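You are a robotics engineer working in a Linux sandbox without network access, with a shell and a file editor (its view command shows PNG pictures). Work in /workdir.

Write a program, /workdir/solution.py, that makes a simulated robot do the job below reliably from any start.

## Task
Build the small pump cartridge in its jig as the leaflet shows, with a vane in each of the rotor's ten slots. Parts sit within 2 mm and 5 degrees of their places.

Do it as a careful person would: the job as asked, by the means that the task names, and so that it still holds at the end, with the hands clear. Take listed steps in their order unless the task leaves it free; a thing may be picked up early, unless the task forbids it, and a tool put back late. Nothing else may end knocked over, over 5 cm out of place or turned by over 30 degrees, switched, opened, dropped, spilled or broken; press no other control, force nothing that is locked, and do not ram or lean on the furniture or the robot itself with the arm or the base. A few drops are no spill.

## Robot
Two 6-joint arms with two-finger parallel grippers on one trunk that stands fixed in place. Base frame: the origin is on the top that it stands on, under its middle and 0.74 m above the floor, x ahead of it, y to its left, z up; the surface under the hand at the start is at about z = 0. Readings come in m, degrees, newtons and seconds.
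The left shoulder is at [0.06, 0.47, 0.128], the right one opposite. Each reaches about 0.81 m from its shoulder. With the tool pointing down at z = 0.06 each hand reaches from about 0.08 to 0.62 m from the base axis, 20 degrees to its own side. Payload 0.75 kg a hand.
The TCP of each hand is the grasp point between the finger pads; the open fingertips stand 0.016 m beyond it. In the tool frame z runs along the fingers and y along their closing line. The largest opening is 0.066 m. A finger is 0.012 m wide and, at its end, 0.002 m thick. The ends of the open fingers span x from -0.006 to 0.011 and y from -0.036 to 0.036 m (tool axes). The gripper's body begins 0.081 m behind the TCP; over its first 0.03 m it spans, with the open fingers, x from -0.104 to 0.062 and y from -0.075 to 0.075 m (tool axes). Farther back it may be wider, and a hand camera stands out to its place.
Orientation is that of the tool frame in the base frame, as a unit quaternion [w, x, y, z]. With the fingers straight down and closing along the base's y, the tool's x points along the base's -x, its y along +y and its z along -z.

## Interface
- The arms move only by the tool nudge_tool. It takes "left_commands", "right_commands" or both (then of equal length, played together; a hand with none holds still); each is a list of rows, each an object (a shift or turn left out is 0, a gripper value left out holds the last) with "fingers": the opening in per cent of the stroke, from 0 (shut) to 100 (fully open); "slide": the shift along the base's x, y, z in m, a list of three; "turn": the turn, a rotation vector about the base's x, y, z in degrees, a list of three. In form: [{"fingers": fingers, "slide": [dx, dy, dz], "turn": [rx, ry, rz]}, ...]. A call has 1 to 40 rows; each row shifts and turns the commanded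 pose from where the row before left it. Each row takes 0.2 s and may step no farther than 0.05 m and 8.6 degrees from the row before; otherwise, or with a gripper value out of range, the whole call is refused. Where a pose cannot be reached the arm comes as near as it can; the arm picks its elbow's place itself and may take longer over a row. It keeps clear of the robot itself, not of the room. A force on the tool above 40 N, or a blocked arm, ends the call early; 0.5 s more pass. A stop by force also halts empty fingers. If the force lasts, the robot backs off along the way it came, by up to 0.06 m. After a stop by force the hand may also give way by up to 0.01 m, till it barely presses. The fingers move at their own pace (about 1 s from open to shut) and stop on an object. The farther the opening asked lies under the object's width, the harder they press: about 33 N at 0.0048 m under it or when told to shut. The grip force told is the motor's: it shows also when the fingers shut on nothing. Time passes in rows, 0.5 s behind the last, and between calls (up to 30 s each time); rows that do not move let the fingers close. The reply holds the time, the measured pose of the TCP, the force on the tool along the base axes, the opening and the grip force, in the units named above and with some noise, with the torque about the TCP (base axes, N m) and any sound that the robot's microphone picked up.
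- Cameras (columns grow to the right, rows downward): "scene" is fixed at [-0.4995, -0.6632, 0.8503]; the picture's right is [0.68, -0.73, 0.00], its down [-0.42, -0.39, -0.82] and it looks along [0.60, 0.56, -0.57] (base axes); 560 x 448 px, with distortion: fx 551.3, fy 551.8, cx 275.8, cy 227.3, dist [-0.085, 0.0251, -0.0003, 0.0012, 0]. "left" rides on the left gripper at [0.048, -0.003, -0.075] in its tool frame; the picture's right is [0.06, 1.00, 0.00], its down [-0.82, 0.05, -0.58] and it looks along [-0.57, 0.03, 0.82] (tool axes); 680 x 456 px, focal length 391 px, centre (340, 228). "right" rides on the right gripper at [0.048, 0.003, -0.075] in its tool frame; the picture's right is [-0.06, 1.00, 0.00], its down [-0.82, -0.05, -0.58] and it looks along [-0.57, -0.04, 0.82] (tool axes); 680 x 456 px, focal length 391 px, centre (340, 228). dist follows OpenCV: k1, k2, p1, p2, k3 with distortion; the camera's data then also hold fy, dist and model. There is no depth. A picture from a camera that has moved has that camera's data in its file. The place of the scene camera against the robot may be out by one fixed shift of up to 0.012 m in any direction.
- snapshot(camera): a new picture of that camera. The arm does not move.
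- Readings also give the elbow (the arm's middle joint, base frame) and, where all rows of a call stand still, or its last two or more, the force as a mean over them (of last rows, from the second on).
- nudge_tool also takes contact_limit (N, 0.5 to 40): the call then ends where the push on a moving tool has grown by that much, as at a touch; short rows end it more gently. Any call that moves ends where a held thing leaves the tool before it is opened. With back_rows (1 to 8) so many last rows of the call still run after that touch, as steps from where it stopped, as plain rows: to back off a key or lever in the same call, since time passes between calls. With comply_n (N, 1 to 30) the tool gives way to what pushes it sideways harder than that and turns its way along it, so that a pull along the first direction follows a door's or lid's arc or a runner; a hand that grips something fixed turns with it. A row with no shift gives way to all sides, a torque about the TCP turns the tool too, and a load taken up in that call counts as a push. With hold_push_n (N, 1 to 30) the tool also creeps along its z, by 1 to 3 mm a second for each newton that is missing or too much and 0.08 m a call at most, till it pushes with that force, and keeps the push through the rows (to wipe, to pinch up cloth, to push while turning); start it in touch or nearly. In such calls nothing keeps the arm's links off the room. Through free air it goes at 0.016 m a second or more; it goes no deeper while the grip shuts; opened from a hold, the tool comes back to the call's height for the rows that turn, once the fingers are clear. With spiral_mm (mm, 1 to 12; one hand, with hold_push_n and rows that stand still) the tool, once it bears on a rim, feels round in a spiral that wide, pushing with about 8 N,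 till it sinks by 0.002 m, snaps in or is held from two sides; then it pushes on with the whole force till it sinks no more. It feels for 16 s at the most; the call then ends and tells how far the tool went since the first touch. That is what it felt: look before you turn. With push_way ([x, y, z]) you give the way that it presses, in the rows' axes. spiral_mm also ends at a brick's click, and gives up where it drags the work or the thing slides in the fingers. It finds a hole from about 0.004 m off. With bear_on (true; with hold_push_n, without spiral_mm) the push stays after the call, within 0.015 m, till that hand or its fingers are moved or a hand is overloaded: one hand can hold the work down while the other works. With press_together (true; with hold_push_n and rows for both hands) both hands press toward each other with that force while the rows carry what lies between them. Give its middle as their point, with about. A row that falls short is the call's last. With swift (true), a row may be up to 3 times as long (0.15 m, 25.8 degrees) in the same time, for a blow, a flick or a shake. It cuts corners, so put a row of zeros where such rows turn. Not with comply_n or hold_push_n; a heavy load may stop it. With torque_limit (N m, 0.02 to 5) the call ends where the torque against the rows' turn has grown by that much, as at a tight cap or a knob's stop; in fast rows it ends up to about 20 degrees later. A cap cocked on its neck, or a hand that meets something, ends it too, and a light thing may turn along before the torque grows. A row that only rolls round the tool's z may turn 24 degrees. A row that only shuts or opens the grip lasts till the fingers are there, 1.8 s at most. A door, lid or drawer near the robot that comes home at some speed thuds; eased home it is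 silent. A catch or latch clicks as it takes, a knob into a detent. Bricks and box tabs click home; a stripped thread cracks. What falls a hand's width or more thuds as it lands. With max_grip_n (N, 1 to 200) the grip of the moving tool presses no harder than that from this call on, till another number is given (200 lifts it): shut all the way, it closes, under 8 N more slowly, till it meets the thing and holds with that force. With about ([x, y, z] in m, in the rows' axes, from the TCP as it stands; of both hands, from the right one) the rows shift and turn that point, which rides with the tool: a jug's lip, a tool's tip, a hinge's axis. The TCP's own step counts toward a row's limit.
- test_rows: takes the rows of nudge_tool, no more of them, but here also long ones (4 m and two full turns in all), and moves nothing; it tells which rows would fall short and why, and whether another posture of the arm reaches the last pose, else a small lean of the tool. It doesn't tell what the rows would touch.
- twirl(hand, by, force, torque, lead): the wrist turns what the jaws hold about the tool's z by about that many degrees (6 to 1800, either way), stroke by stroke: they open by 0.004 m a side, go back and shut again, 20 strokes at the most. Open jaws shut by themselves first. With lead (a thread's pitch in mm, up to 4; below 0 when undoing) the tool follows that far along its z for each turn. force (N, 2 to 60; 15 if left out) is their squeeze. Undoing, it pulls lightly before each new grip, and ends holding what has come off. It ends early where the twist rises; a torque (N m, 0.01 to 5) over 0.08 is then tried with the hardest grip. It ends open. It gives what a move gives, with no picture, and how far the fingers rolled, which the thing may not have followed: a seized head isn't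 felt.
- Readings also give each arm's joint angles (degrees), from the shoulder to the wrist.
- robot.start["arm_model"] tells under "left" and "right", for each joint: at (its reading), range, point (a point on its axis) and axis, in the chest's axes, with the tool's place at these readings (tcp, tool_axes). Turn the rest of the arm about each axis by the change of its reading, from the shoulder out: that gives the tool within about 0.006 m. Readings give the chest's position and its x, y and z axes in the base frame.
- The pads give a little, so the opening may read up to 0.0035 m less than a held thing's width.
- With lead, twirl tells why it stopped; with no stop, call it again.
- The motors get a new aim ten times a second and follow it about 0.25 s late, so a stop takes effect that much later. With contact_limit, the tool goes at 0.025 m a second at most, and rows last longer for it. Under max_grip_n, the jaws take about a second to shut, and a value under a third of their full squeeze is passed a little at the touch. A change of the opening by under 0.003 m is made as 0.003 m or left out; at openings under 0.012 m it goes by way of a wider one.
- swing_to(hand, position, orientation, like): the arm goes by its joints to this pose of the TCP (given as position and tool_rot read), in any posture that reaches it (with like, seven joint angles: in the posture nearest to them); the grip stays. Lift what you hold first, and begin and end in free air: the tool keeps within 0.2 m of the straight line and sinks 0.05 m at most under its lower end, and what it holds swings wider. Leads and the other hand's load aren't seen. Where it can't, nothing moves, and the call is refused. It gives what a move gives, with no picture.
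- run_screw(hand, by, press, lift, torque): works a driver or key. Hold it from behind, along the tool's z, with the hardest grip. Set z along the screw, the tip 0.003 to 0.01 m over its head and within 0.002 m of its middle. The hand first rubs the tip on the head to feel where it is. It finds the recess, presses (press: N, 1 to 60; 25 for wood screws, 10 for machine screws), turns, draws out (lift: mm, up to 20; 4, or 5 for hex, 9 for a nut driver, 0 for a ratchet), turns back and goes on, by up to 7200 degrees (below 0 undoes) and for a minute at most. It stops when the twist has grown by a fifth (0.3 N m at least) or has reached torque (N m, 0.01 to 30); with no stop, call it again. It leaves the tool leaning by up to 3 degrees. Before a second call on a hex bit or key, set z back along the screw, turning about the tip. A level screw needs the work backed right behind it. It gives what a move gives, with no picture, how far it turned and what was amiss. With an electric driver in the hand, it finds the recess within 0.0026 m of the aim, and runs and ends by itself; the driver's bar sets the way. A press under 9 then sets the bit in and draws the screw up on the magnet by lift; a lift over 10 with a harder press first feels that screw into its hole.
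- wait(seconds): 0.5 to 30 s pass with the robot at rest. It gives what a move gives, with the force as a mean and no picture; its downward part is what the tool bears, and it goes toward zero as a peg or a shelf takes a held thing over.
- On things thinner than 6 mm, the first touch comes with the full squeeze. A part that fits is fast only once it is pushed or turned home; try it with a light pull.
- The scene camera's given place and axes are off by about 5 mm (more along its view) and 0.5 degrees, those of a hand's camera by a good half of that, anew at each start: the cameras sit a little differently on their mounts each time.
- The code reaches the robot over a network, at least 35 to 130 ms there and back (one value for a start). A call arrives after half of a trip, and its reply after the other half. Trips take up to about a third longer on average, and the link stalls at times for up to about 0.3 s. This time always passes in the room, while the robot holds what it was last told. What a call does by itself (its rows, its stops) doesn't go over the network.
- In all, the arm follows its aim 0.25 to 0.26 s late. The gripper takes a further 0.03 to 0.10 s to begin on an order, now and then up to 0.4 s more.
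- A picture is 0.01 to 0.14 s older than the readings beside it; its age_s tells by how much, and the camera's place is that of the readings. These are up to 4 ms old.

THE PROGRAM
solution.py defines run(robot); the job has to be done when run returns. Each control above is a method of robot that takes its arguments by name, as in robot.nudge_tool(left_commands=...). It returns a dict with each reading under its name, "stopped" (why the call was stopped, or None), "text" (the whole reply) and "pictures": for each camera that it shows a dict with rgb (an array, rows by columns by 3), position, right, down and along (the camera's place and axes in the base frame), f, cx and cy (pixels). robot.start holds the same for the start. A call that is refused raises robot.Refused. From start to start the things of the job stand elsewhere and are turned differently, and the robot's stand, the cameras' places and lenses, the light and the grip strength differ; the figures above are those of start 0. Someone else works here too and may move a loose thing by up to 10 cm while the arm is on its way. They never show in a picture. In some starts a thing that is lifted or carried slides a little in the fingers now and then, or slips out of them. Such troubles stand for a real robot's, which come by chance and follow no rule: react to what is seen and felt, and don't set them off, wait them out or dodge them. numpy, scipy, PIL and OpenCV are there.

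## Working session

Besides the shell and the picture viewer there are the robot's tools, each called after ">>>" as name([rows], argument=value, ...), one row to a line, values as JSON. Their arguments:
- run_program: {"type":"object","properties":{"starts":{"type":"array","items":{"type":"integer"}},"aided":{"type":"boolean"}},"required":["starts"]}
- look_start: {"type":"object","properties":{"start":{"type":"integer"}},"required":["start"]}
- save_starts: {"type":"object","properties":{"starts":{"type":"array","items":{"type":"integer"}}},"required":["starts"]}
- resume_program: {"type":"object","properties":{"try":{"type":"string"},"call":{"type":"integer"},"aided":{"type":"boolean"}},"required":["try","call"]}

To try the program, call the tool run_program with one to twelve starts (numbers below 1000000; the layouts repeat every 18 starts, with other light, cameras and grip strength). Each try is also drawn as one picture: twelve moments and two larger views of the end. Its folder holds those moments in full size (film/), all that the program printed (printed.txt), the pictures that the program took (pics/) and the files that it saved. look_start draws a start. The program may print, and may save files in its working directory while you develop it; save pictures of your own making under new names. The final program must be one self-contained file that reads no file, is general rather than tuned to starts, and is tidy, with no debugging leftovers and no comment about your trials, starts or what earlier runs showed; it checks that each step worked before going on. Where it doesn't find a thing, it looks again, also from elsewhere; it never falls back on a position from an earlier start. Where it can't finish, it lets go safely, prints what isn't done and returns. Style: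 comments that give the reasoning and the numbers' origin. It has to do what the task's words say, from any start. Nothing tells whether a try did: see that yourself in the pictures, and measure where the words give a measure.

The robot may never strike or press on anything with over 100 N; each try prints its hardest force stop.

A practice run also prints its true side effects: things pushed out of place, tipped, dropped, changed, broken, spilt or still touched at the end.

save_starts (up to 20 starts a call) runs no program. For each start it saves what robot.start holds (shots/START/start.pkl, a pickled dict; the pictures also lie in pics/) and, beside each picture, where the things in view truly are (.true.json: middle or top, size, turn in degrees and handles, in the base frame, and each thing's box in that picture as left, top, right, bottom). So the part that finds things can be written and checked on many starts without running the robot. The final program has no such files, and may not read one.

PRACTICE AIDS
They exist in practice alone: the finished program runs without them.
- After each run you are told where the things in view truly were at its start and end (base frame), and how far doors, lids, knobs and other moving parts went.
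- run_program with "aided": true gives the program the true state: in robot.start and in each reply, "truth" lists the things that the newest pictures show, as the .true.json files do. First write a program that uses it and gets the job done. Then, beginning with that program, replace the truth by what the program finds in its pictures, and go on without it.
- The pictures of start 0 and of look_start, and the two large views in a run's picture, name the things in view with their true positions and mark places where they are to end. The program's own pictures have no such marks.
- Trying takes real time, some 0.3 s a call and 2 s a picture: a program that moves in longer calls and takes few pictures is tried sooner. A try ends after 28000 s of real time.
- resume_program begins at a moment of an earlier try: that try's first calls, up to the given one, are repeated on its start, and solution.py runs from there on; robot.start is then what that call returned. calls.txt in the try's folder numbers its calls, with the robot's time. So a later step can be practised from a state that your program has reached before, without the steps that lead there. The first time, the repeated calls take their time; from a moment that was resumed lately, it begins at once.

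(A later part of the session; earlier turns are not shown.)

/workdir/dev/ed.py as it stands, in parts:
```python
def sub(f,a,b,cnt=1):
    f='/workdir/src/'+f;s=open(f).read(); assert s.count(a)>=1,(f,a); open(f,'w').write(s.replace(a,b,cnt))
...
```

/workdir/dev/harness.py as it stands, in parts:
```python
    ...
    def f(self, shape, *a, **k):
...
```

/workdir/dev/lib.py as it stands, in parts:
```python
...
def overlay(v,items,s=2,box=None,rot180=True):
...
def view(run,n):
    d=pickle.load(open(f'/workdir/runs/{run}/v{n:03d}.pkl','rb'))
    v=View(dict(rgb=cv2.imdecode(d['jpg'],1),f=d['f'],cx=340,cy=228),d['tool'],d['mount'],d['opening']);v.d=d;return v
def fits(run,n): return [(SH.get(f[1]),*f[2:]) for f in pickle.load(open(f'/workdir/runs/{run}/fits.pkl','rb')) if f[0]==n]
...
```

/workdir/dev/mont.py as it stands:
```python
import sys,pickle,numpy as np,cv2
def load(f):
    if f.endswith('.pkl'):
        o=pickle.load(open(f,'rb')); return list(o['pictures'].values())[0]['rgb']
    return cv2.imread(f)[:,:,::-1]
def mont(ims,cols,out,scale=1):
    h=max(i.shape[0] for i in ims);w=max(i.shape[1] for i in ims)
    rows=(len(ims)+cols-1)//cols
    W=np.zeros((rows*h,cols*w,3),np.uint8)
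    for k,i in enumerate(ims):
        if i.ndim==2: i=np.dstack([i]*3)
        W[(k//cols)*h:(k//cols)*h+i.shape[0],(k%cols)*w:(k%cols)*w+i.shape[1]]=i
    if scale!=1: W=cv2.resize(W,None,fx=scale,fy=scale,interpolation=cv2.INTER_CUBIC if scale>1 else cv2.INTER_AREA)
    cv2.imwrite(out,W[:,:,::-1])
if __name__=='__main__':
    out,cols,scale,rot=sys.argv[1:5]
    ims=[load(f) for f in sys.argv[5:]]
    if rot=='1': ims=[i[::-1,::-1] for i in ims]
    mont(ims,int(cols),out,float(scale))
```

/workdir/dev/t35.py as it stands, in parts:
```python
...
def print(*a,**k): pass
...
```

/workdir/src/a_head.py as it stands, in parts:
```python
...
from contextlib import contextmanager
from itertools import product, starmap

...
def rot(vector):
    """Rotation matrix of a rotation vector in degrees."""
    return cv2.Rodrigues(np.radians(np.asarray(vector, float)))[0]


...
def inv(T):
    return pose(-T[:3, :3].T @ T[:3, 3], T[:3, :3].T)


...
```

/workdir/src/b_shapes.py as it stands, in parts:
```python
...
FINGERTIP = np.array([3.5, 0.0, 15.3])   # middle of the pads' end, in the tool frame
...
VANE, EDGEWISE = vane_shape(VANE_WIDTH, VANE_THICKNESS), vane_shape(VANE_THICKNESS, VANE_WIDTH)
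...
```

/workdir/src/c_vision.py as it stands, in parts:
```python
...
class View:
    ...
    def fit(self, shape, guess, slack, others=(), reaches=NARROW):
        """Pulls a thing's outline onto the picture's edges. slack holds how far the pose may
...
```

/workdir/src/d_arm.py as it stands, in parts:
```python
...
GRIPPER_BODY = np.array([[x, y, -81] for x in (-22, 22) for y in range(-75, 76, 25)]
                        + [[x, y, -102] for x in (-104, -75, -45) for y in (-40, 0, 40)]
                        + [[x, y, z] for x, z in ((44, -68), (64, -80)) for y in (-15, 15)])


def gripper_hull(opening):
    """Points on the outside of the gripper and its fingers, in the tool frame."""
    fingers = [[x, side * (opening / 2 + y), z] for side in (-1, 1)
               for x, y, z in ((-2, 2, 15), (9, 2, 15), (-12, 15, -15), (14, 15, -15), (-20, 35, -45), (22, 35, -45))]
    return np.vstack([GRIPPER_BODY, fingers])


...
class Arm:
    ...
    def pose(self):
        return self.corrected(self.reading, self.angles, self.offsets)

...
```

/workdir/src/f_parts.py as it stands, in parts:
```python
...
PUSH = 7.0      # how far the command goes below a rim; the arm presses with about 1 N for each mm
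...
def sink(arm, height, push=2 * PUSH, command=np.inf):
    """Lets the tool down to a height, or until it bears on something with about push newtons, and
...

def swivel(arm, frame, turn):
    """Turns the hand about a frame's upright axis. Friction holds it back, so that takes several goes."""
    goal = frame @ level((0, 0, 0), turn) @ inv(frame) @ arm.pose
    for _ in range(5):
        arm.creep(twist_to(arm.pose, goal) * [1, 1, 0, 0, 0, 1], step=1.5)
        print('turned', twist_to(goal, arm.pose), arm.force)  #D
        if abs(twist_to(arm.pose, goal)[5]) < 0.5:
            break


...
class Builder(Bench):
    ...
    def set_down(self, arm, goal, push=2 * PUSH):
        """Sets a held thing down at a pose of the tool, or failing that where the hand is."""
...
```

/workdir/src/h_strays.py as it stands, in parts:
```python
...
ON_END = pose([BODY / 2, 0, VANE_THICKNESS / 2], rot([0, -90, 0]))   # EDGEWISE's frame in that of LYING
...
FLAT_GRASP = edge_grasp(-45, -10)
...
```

View /workdir/pics/m1.png

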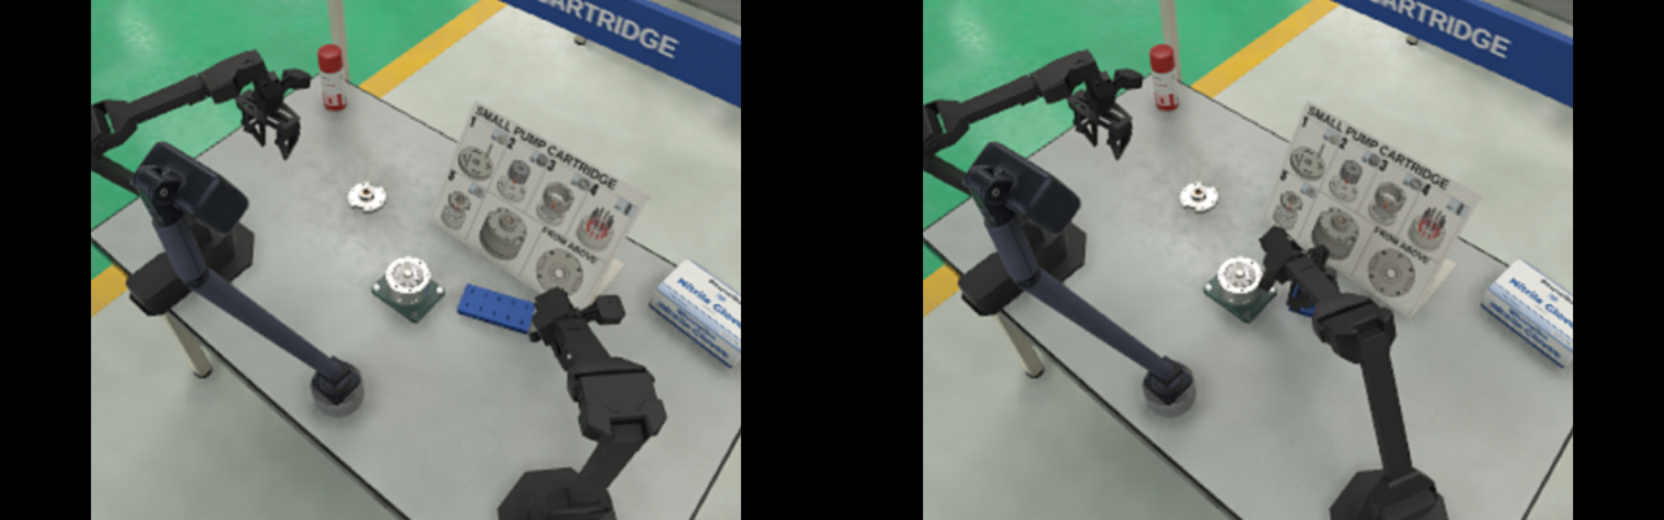

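```bash
cd /workdir && grep -h -B3 -A6 '^DRAG' runs/056_*/log.txt | grep '^DRAG\|^TRUTH\|^RESCUE\|^The\|^FOUND' | cut -c1-130 | head -30; grep -n "def drag" -A22 old/src_056/h_strays.py | head -50; cat dev/t49.py | head -40; cat dev/ed.py
```

```text
FOUND (0, '(323.7 -56.1 1.9 y20.5 t0.0)') views 83 85 cpu 1
RESCUE right True (323.7 -56.1 1.9 y20.5 t0.0) 117.7238536849006 0 90 11.236270753449006
DRAG right (323.7 -56.1 1.9 y20.5 t0.0) [-15.56  15.56   0.  ] 2.0 0
FOUND (0, '(322.9 -56.3 1.9 y20.9 t0.0)') views 86 88 cpu 1
RESCUE right True (322.9 -56.3 1.9 y20.9 t0.0) 117.43461773435438 1 90 2.8440536887086276
DRAG right (322.9 -56.3 1.9 y-159.1 t0.0) [-15.56 -15.56   0.  ] 2.0 0
FOUND (0, '(323.2 -56.4 1.9 y20.9 t0.0)') views 89 91 cpu 1
RESCUE right True (323.2 -56.4 1.9 y20.9 t0.0) 117.76499677350326 0 90 2.9184632012264897
DRAG right (323.2 -56.4 1.9 y-159.1 t0.0) [-15.56 -15.56   0.  ] 2.0 0
FOUND (0, '(324.2 -56.3 1.9 y21.0 t0.0)') views 92 94 cpu 1
RESCUE right True (324.2 -56.3 1.9 y21.0 t0.0) 118.18601209348863 0 90 2.9504632012264898
DRAG right (324.2 -56.3 1.9 y-159.0 t0.0) [-15.56 -15.56   0.  ] 2.0 0
FOUND (0, '(324.9 -55.4 1.9 y20.6 t0.0)') views 95 97 cpu 1
RESCUE right True (324.9 -55.4 1.9 y20.6 t0.0) 123.63230060018878 0 90 2.9264632012264897
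DRAG right (324.9 -55.4 1.9 y-159.4 t0.0) [-15.56 -15.56   0.  ] 2.0 0
TRUTH [([319.0, -48.0, 1.0], 111.0, 90, 3)]
FOUND (0, '(325.8 -54.9 1.9 y20.4 t0.0)') views 98 100 cpu 1
RESCUE right True (325.8 -54.9 1.9 y20.4 t0.0) 127.07859587881222 0 90 2.93046320122649
DRAG right (325.8 -54.9 1.9 y-159.6 t0.0) [-15.56 -15.56   0.  ] 2.0 0
FOUND (0, '(325.7 -55.2 1.9 y20.6 t0.0)') views 101 103 cpu 1
The vanes: it cannot be got hold of.
FOUND (0, '(325.8 -54.9 1.9 y20.2 t0.0)') views 107 109 cpu 1
RESCUE right True (325.8 -54.9 1.9 y20.2 t0.0) 128.29658335218895 0 90 4.1772872756506345
DRAG right (325.8 -54.9 1.9 y-159.8 t0.0) [-15.56 -15.56   0.  ] 2.0 0
TRUTH [([330.0, -26.0, 1.0], 111.0, 90, 3)]
FOUND (0, '(336.7 -33.2 1.9 y20.6 t0.0)') views 110 112 cpu 1
RESCUE right True (336.7 -33.2 1.9 y20.6 t0.0) 412.3991955510843 1 90 2.971705588616593
FOUND (1, '(322.4 -211.9 1.9 y20.1 t0.0)') views 134 137 cpu 15
RESCUE right False (322.4 -211.9 1.9 y20.1 t0.0) 6.7951585893300335 0 90 8.328206653366738
DRAG right (322.4 -211.9 1.9 y20.1 t0.0) [ 0. 22.  0.] 9.0 0
97:    def drag(self, shape, place):
98-        """Draws a vane along under the shut fingertips, to where it has the most room and stays on its
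99-        bed. A propped one is drawn across its faces, which lays it flat. Returns where to look for it."""
100-        def hindrance(way):
101-            room = [way * share + (x, y, 4) for share in (0.5, 1) for x in range(-20, 21, 5) for y in range(-14, 15, 4)]
102-            return (is_solid(apply(place, room), self.bodies()).sum()
103-                    - 4 * is_solid(apply(place, way - 2 * UP), self.bodies()))
104-        arm = self.active
105-        way = min((polar(DRAG, angle) for angle in range(90, 450, 45 if shape is LYING else 180)), key=hindrance)
106-        top = max(z for z in np.arange(0, BODY, 0.5) if shape.solid(UP * z))
107-        print('DRAG', arm.side, P(place), way, top, hindrance(way))  #D
108-        # Starting a little short, fingertips that miss a narrow top still push it over.
109-        goal = self.poise(arm, apply(place, UP * top - 2 * unit(way)), lambda tool: self.blocked(tool, 0))
110-        touch_down(arm, goal)
111-        arm.creep(np.r_[place[:3, :3] @ way, 0, 0, 0], step=2)
112-        arm.lift(45)
113-        return apply(place, way)
114-
115-    def pick_up(self, arm, lying, grasp):
116-        """Takes a lying vane with the fingertips resting lightly beside it. Returns its pose in the tool frame."""
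117-        def seen(view, near, radius):
118-            sighting = view.find(LYING, near, radius, ON_ITS_BED, 8, self.bodies(), count=3)
119-            if sighting.score < FAIR:
from lib import *
import os,multiprocessing as mp
cv2.setNumThreads(1)
S={s.name:s for s in (ROTOR,FILLED_RING,COVER)}
class R: pass
def load(path):
    n=int(path.split('start')[1].split('/')[0])%18;r=R();r.start=pickle.load(open('/workdir/shots/%d/start.pkl'%n,'rb'));b=Assembler(r)
    d=pickle.load(open(path,'rb'));b.places,b.stock,b.empty=d['places'],d['stock'],d['empty'];b.built={k:(S[k],v) for k,v in d['built'].items()}
    for a,s in zip(b.arms,d['arms']):
        a.__dict__.update(s)
        if a.side==d['active']: b.active=a
    return b,n
def new_station(self):
        options, empty, stock = [], np.array(self.empty) + self.turned, list(self.stock or ALL_POCKETS)
        for arm in self.arms:
            pockets = np.array([[self.pocket_cost(arm, number, lean)[0] for lean in LEANS] for number in ALL_POCKETS])
            if pockets.min() > FAR:
                continue
            first = min(self.slot_cost(arm, there, 0, lean, facing) + taking
                        for there, (lean, taking), facing in product(empty, zip(LEANS, pockets.min(0)), (180, 0)))
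            for side, off, way in product((-90, 90), range(-30, 31, 10), (-1, 1)):
                costs = (pockets + [self.slot_cost(arm, side + off, way * SLOT_PITCH, lean) for lean in LEANS]).min(1)
                if max(first, costs.min()) < FAR:
                    total = (np.minimum(costs[stock], 2 * AWKWARD).mean() + 25 * (way < 0)
                             + max(0, first - AWKWARD/2 - costs.min()) + 0.3 * abs(wrap(empty - side - off)).min())
                    options.append((total, Station(arm, side + off, way, costs)))
        return min(options, key=lambda option: option[0])[1]
def f(s): return '%s %d %d'%(s.arm.side[0],s.bearing,s.way)
def job(p):
    b,n=load(p);old=b.choose_station();out='%2d %s | %s'%(n,f(old),f(new_station(b)))
    for left in (4,1):
        b.stock=set(np.argsort(-old.costs)[:left].tolist());b.empty=list(SLOTS[:left]);b.built['rotor']=ROTOR,level(UP*PLATE_TOP,old.bearing-SLOTS[left-1]*(old.way>0))
        out+=' || '
        for s in (b.choose_station(),new_station(b)):
            try: c=b.choose_move(s).cost
            except Trouble: c=999
            out+='%s (%.0f/%.0f) '%(f(s),c,s.costs[list(b.stock)].min())
    return out
if __name__=='__main__':
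    J={}
def sub(f,a,b,cnt=1):
    f='/workdir/src/'+f;s=open(f).read(); assert s.count(a)>=1,(f,a); open(f,'w').write(s.replace(a,b,cnt))
def between(f,a,b,new):
    f='/workdir/src/'+f;s=open(f).read(); i=s.index(a); j=s.index(b,i) if b else len(s); open(f,'w').write(s[:i]+new+s[j:])
```

```bash
cd /workdir && cp -r src old/src_057 && cd dev && cat > e.py <<'E'
from ed import *
sub('a_head.py','from itertools import product, starmap','from itertools import combinations, product, starmap')
sub('d_arm.py','''                        + [[x, y, z] for x, z in ((44, -68), (64, -80)) for y in (-15, 15)])


def gripper_hull(opening):
    """Points on the outside of the gripper and its fingers, in the tool frame."""
    fingers = [[x, side * (opening / 2 + y), z] for side in (-1, 1)
               for x, y, z in ((-2, 2, 15), (9, 2, 15), (-12, 15, -15), (14, 15, -15), (-20, 35, -45), (22, 35, -45))]
    return np.vstack([GRIPPER_BODY, fingers])
''','''                        + [[x, y, z] for x, z in ((44, -68), (64, -80), (-125, -130)) for y in (-15, 15)])
FINGER = np.array([(-2, 2, 15), (9, 2, 15), (-12, 15, -15), (14, 15, -15), (-20, 35, -45), (22, 35, -45)])


def finger_hull(opening):
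    return np.vstack([(FINGER + [0, opening / 2, 0]) * [1, side, 1] for side in (-1, 1)])


def gripper_hull(opening):
    """Points on the outside of the gripper and its fingers, in the tool frame."""
    return np.vstack([GRIPPER_BODY, finger_hull(opening)])
''')
# lowering
sub('f_parts.py','''def swivel(arm, frame, turn):''','''def lower(arm, height):
    """Lets a held thing down from any height, until the tool is at the given one or it bears on something."""
    while arm.pose[2, 3] > height + 30 and sink(arm, arm.pose[2, 3] - 25, PUSH) < 20:
        pass
    sink(arm, height)


def swivel(arm, frame, turn):''')
E
grep -n "set_down" ../src/*.py
```

```text
../src/f_parts.py:340:    def set_down(self, arm, goal, push=2 * PUSH):
../src/f_parts.py:360:                self.set_down(arm, plan.clearing @ plan.grasp)
../src/f_parts.py:364:                self.set_down(arm, source)
../src/h_strays.py:185:        self.set_down(arm, at_height(spot, arm.jig[2, 3]) @ grasp, PUSH)
```

```bash
cd /workdir/dev && python3 - <<'E'
s=open('e.py').read()
s=s[:s.index('# lowering')]+'''
sub('f_parts.py',"def swivel(arm, frame, turn):",\'\'\'def lower(arm, height, push=2 * PUSH):
    """Sinks from any height, however great."""
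    while arm.pose[2, 3] > height + 30 and sink(arm, arm.pose[2, 3] - 25, push) < 10:
        pass
    sink(arm, height, push)


def swivel(arm, frame, turn):\'\'\')
sub('f_parts.py',"def set_down(self, arm, goal, push=2 * PUSH):","def set_down(self, arm, goal):")
sub('f_parts.py',\'\'\'                while arm.pose[2, 3] > goal[2, 3] + 30 and sink(arm, arm.pose[2, 3] - 25) < 10:
                    pass
                sink(arm, goal[2, 3] - 2, push)
\'\'\',\'\'\'                lower(arm, goal[2, 3] - 2)
\'\'\')
'''
open('e.py','w').write(s)
E
python3 e.py; grep -n "FINGERTIP =" ../src/*.py; cat lib.py | head -40; for r in 056 057; do for d in ../runs/${r}_start*; do awk -v d=$(basename $d) '/^touched/{t=1} /^VANE/{t=0} /fit vane/&&t&&!/^STOCK/{l=$0} /^held/&&t{print d,l}' $d/log.txt; done; done | cut -c1-100
```

```text
../src/b_shapes.py:25:FINGERTIP = np.array([3.5, 0.0, 15.3])   # middle of the pads' end, in the tool frame
"""offline helpers: loads the src files into one namespace"""
import sys,glob,pickle,time; sys.path.insert(0,'/workdir/dev')
for _f in sorted(glob.glob('/workdir/src/[a-y]_*.py')): exec(compile(open(_f).read(),_f,'exec'))
from mont import mont
np.set_printoptions(linewidth=200,suppress=True,precision=2)
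def rd(r,h):
    w,x,y,z=r[h+'_tool_rot'];return pose(np.array(r[h+'_position'])*1000,Rotation.from_quat([x,y,z,w]).as_matrix())
def nominal(h):
    s=1 if h=='left' else -1
    al=unit(np.array([-.5738,.0345*s,.8183]));ri=np.array([.06*s,.9982,0]);ri=unit(ri-al*(ri@al))
    return pose([47.6,-2.9*s,-75.7],np.array([ri,np.cross(al,ri),al]).T)
def overlay(v,items,s=2,box=None,rot180=True):
    L=[it if isinstance(it,np.ndarray) else (v.outline(it[0],it[1],it[2] if len(it)>2 else ())[1]) for it in items]
    uv=np.vstack(L+[np.zeros((0,2))])
    if box is None and len(uv): lo=np.maximum(uv.min(0)-12,0).astype(int);hi=np.minimum(uv.max(0)+12,[679,455]).astype(int)
    else: box=box or (0,0,680,456);lo,hi=np.array(box[:2]),np.array(box[2:])
    im=cv2.resize(v.rgb[lo[1]:hi[1],lo[0]:hi[0]].astype(np.uint8),None,fx=s,fy=s,interpolation=cv2.INTER_CUBIC).copy()
    for k,u_ in enumerate(L):
        for u in u_: cv2.circle(im,tuple(np.round(((u-lo+.5)*s-.5)*16).astype(int)),10 if s<3 else 14,[(255,0,0),(0,255,0),(255,255,0),(255,0,255),(0,255,255)][k%5],-1,cv2.LINE_AA,4)
    return im[::-1,::-1].copy() if rot180 else im
SH={s.name:s for s in(JIG,ROTOR,RING,COVER,BLOCK,VANE)}
def view(run,n):
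    d=pickle.load(open(f'/workdir/runs/{run}/v{n:03d}.pkl','rb'))
    v=View(dict(rgb=cv2.imdecode(d['jpg'],1),f=d['f'],cx=340,cy=228),d['tool'],d['mount'],d['opening']);v.d=d;return v
def fits(run,n): return [(SH.get(f[1]),*f[2:]) for f in pickle.load(open(f'/workdir/runs/{run}/fits.pkl','rb')) if f[0]==n]
def PT(T): return '(%.1f %.1f %.1f)' % tuple(T[:3, 3])
def P(T): return '(%.1f %.1f %.1f y%.1f t%.1f)' % (*T[:3, 3], yaw_of(T), tilt_of(T))
056_start0  v93 fit vane (199.9 -55.9 30.4 y-71.3 t0.0) sc 0.66 n46
056_start0  v94 fit vane (199.3 -56.2 29.3 y-71.3 t0.1) sc 0.62 n46
056_start12  v99 fit vane (219.3 -151.2 28.2 y59.1 t0.5) sc 0.37 n57
056_start13  v118 fit vane (241.5 -241.2 27.4 y89.8 t0.8) sc 0.39 n48
056_start13  v119 fit vane (243.0 -240.5 26.7 y89.8 t0.6) sc 0.49 n47
056_start13  v120 fit vane (241.6 -242.1 26.6 y89.7 t0.8) sc 0.42 n47
056_start13  v121 fit vane (241.7 -240.4 28.2 y90.1 t1.2) sc 0.54 n47
056_start13  v122 fit vane (241.7 -243.7 28.2 y89.3 t1.0) sc 0.46 n47
056_start13  v123 fit vane (241.1 -241.0 26.1 y89.8 t0.7) sc 0.54 n47
056_start13  v124 fit vane (243.6 -239.8 27.7 y89.8 t0.5) sc 0.47 n47
056_start13  v125 fit vane (242.2 -241.3 24.8 y89.8 t0.7) sc 0.49 n47
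056_start13  v126 fit vane (241.4 -241.4 28.0 y89.8 t1.0) sc 0.39 n47
056_start13  v127 fit vane (242.0 -242.1 26.6 y90.2 t1.6) sc 0.41 n47
056_start13  v128 fit vane (241.5 -241.3 27.5 y89.9 t0.9) sc 0.45 n47
056_start15  v120 fit vane (364.1 -197.3 30.5 y109.2 t0.5) sc 0.43 n51
056_start15  v121 fit vane (364.8 -198.0 27.4 y109.5 t0.3) sc 0.44 n51
056_start15  v122 fit vane (362.9 -198.3 28.7 y108.8 t0.6) sc 0.41 n51
056_start15  v123 fit vane (362.7 -198.9 27.2 y109.5 t0.6) sc 0.42 n51
056_start15  v124 fit vane (364.2 -197.1 28.2 y109.0 t0.3) sc 0.43 n51
056_start15  v125 fit vane (364.0 -197.6 27.0 y109.1 t0.3) sc 0.43 n51
056_start15  v126 fit vane (363.8 -198.6 26.3 y109.0 t0.3) sc 0.41 n51
056_start15  v127 fit vane (362.6 -198.7 27.4 y108.9 t0.5) sc 0.41 n51
056_start15  v128 fit vane (362.3 -199.4 25.8 y109.3 t0.6) sc 0.40 n51
056_start15  v129 fit vane (363.1 -199.8 27.5 y109.0 t0.9) sc 0.42 n51
056_start15  v130 fit vane (364.6 -197.7 28.6 y109.1 t0.1) sc 0.41 n51
056_start15  v145 fit vane (362.9 -197.9 27.5 y109.2 t0.7) sc 0.33 n52
056_start15  v146 fit vane (363.4 -197.2 26.2 y109.3 t0.7) sc 0.37 n52
056_start15  v147 fit vane (364.4 -197.2 28.0 y109.4 t0.5) sc 0.33 n52
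056_start15  v148 fit vane (363.7 -197.7 26.3 y109.5 t0.7) sc 0.36 n52
056_start15  v149 fit vane (362.8 -198.3 25.8 y109.3 t0.7) sc 0.34 n52
056_start15  v150 fit vane (362.4 -198.0 27.3 y109.5 t1.1) sc 0.32 n52
056_start15  v151 fit vane (363.0 -198.8 27.0 y109.4 t0.5) sc 0.46 n52
056_start15  v152 fit vane (364.5 -196.4 28.4 y109.3 t0.4) sc 0.39 n52
056_start15  v153 fit vane (362.7 -197.4 27.1 y109.3 t0.8) sc 0.38 n52
056_start15  v154 fit vane (363.3 -197.5 27.0 y109.3 t0.6) sc 0.34 n52
056_start15  v155 fit vane (363.0 -197.9 27.9 y109.1 t0.4) sc 0.39 n52
056_start5  v113 fit vane (233.2 -21.1 28.4 y-67.8 t0.3) sc 0.27 n54
056_start5  v114 fit vane (234.9 -22.1 25.3 y-67.5 t0.5) sc 0.44 n54
056_start7  v120 fit vane (117.2 -32.0 28.3 y65.0 t0.4) sc 0.14 n54
056_start9  v127 fit vane (291.2 -126.9 27.9 y-69.6 t0.4) sc 0.42 n54
057_start1  v140 fit vane (142.9 45.9 27.6 y86.9 t0.1) sc 0.49 n53
057_start12  v110 fit vane (255.8 -101.1 27.4 y-122.2 t0.1) sc 0.52 n49
057_start12  v134 fit vane (221.8 -79.1 26.4 y57.8 t0.5) sc 0.55 n53
057_start12  v135 fit vane (214.9 -80.2 19.6 y57.8 t0.6) sc 0.30 n54
057_start15  v94 fit vane (351.3 -165.1 29.6 y108.5 t0.8) sc 0.49 n50
057_start15  v108 fit vane (353.2 -166.2 32.4 y109.0 t1.0) sc 0.16 n55
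057_start2  v126 fit vane (287.1 -11.9 31.7 y-91.3 t0.5) sc 0.55 n54
057_start2  v127 fit vane (288.2 -13.7 28.4 y-91.5 t0.4) sc 0.53 n53
057_start2  v161 fit vane (334.8 -6.1 28.8 y-91.1 t0.4) sc 0.43 n53
057_start3  v104 fit vane (160.1 13.9 27.5 y-68.9 t0.4) sc 0.59 n54
057_start7  v119 fit vane (99.8 -1.6 28.8 y65.1 t1.1) sc 0.47 n54
057_start7  v120 fit vane (85.9 -5.0 20.7 y64.9 t0.6) sc 0.27 n54
057_start7  v121 fit vane (84.7 -4.6 21.2 y64.2 t0.4) sc 0.27 n54
057_start7  v122 fit vane (86.5 -1.2 23.4 y63.9 t0.1) sc 0.38 n54
057_start7  v123 fit vane (87.7 -2.8 21.6 y64.1 t0.5) sc 0.16 n54
057_start7  v124 fit vane (85.9 -2.9 20.5 y64.4 t0.5) sc 0.09 n54
057_start7  v175 fit vane (106.7 53.8 25.4 y66.1 t0.6) sc 0.50 n55
057_start7  v176 fit vane (107.7 52.6 22.4 y66.2 t0.6) sc 0.14 n54
057_start7  v177 fit vane (106.7 53.7 22.5 y66.0 t0.5) sc 0.21 n54
057_start7  v178 fit vane (109.2 57.4 21.6 y65.7 t0.5) sc 0.22 n54
057_start7  v179 fit vane (108.6 55.5 22.5 y66.1 t0.8) sc 0.13 n54
057_start7  v180 fit vane (109.3 57.4 22.8 y66.2 t0.7) sc 0.11 n54
057_start9  v116 fit vane (270.6 -82.1 25.9 y-70.1 t0.5) sc 0.41 n46
057_start9  v122 fit vane (216.3 -38.2 29.0 y20.2 t0.5) sc 0.68 n59
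```

```bash
cd /workdir/dev && sed -n '/v118 fit vane/,/v121 fit vane/p' ../runs/056_start13/log.txt | cut -c1-110; cat > t52.py <<'E'
from lib import *
held0=inv(FLAT_GRASP)@ON_END
L=[('056_start0',93),('056_start0',94),('056_start12',99),('056_start13',118),('056_start13',119),('056_start13',122),('056_start15',120),('056_start15',145),('056_start5',113),('056_start5',114),('056_start7',120),('056_start9',127),('057_start1',140),('057_start12',134),('057_start12',135),('057_start15',108),('057_start2',161),('057_start7',119),('057_start7',120),('057_start7',121),('057_start7',122),('057_start7',123),('057_start7',124),('057_start7',176),('057_start7',179),('057_start9',116)]
ims=[]
for run,n in L:
    v=view(run,n);f=[f for f in fits(run,n) if f[0] is VANE][0];held=inv(v.tool)@f[1]
    turns=np.arange(-20,21,2.0);t=time.time()
    S=[v.fit(EDGEWISE,v.tool@pose(FINGERTIP)@pose(axes=rot([0,a,0]))@pose(-FINGERTIP)@held,[0.3,0.4,0.3,0.7,1,0.5],reaches=(3,2,2)) for a in turns]
    k=int(np.argmax([s.score*min(1,s.seen/45) for s in S]));print(run,n,'%.2f'%f[2],turns[k],'%.2f'%S[k].score,S[k].seen,' '.join('%d'%(10*s.score) for s in S),'%.1f'%(time.time()-t))
    im=overlay(v,[(EDGEWISE,S[k].pose)],1.6,(290,100,390,260));cv2.putText(im,run[-2:]+' %d'%n,(4,16),0,.5,(255,0,255),2);ims.append(im)
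mont(ims,9,'/workdir/pics/m1.png')
E
python3 t52.py
```

```text
 v118 fit vane (241.5 -241.2 27.4 y89.8 t0.8) sc 0.39 n48
held 0 [ 0.01 -0.28 -0.    0.47  0.01  0.03]
 v118 find block (258.5 -180.2 1.2 y0.3 t0.1) sc 0.65 n52
 v119 fit vane (243.0 -240.5 26.7 y89.8 t0.6) sc 0.49 n47
held 0 [ 0.   -0.28 -0.    0.45  0.01  0.03]
 v119 find block (258.6 -180.2 1.8 y0.2 t0.2) sc 0.64 n48
 v120 fit vane (241.6 -242.1 26.6 y89.7 t0.8) sc 0.42 n47
held -2.5 [ 0.   -0.28 -0.    0.45  0.01  0.02]
 v120 find block (258.7 -180.2 1.6 y0.2 t0.2) sc 0.60 n49
 v121 fit vane (241.7 -240.4 28.2 y90.1 t1.2) sc 0.54 n47
056_start0 93 0.66 -4.0 0.69 49 2 2 2 1 1 1 1 4 6 5 6 6 4 4 2 1 1 1 3 3 2 0.1
056_start0 94 0.62 0.0 0.65 46 2 1 2 1 1 1 1 3 5 5 6 6 4 4 2 2 1 1 3 3 2 0.1
056_start12 99 0.37 0.0 0.64 55 1 2 3 4 3 2 3 4 3 6 6 3 3 4 1 3 3 3 3 1 0 0.1
056_start13 118 0.39 0.0 0.56 46 3 2 2 2 4 2 2 4 2 5 5 4 4 1 1 3 3 3 3 1 1 0.1
056_start13 119 0.49 0.0 0.51 47 2 2 2 2 2 3 3 4 3 2 5 4 3 1 1 3 3 3 3 0 0 0.1
056_start13 122 0.46 0.0 0.53 46 2 4 4 3 2 2 3 4 3 3 5 4 3 3 3 3 3 3 3 1 0 0.1
056_start15 120 0.43 2.0 0.63 51 2 2 2 4 3 3 3 3 5 5 6 6 4 2 1 3 3 3 3 3 0 0.1
056_start15 145 0.33 -2.0 0.60 53 2 2 2 4 5 5 3 1 5 6 5 3 3 1 2 2 3 3 3 0 0 0.1
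056_start5 113 0.27 0.0 0.56 50 0 0 1 1 1 2 2 3 1 5 5 3 3 1 1 1 3 3 3 3 0 0.1
056_start5 114 0.44 -2.0 0.65 51 0 0 0 1 1 1 1 1 3 6 6 4 3 2 2 2 3 3 3 3 0 0.1
056_start7 120 0.14 -8.0 0.42 64 0 0 1 1 2 3 4 2 4 3 3 3 3 3 3 1 2 2 2 2 2 0.1
056_start9 127 0.42 2.0 0.55 50 1 0 2 4 4 3 3 2 3 5 4 5 5 2 2 3 3 3 2 2 3 0.1
057_start1 140 0.49 0.0 0.55 53 0 0 2 2 2 2 0 1 4 3 5 5 3 1 2 4 3 2 0 0 0 0.1
057_start12 134 0.55 0.0 0.58 53 0 2 2 2 2 2 0 0 4 4 5 5 4 1 1 3 3 3 3 3 0 0.1
057_start12 135 0.30 -8.0 0.48 58 2 2 2 3 1 1 4 4 4 3 3 3 2 2 4 3 3 3 0 0 0 0.1
057_start15 108 0.16 -4.0 0.57 60 1 3 3 1 0 4 4 4 5 4 2 3 3 3 3 3 1 3 3 4 0 0.1
057_start2 161 0.43 0.0 0.46 53 0 0 0 2 2 3 3 1 0 4 4 3 3 1 1 3 3 3 3 0 0 0.1
057_start7 119 0.47 2.0 0.56 53 2 0 4 4 4 3 3 1 3 3 5 5 3 1 0 3 2 3 3 0 0 0.1
057_start7 120 0.27 -8.0 0.61 58 3 3 2 2 4 4 6 5 4 3 3 3 1 3 3 3 3 3 0 0 0 0.1
057_start7 121 0.27 -10.0 0.58 67 4 4 3 4 5 5 5 5 5 2 3 3 3 3 3 1 0 0 0 0 0 0.1
057_start7 122 0.38 -18.0 0.63 71 3 6 6 5 5 5 4 3 3 3 3 3 1 0 0 0 0 0 0 0 0 0.1
057_start7 123 0.16 -18.0 0.50 71 4 4 4 4 4 4 4 4 3 3 3 1 0 0 0 0 0 0 0 0 0 0.1
057_start7 124 0.09 -18.0 0.50 72 4 5 4 3 3 3 3 3 3 1 0 0 0 0 0 0 0 0 0 0 0 0.1
057_start7 176 0.14 -8.0 0.57 60 3 2 2 2 5 3 5 5 3 3 3 3 3 3 3 3 4 1 0 0 0 0.1
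057_start7 179 0.13 -20.0 0.52 73 5 4 4 4 4 4 4 4 2 1 1 1 1 0 1 0 0 0 0 0 0 0.1
057_start9 116 0.41 20.0 0.70 36 2 2 2 2 2 1 1 1 4 5 5 4 4 4 1 1 1 3 3 3 6 0.1
```

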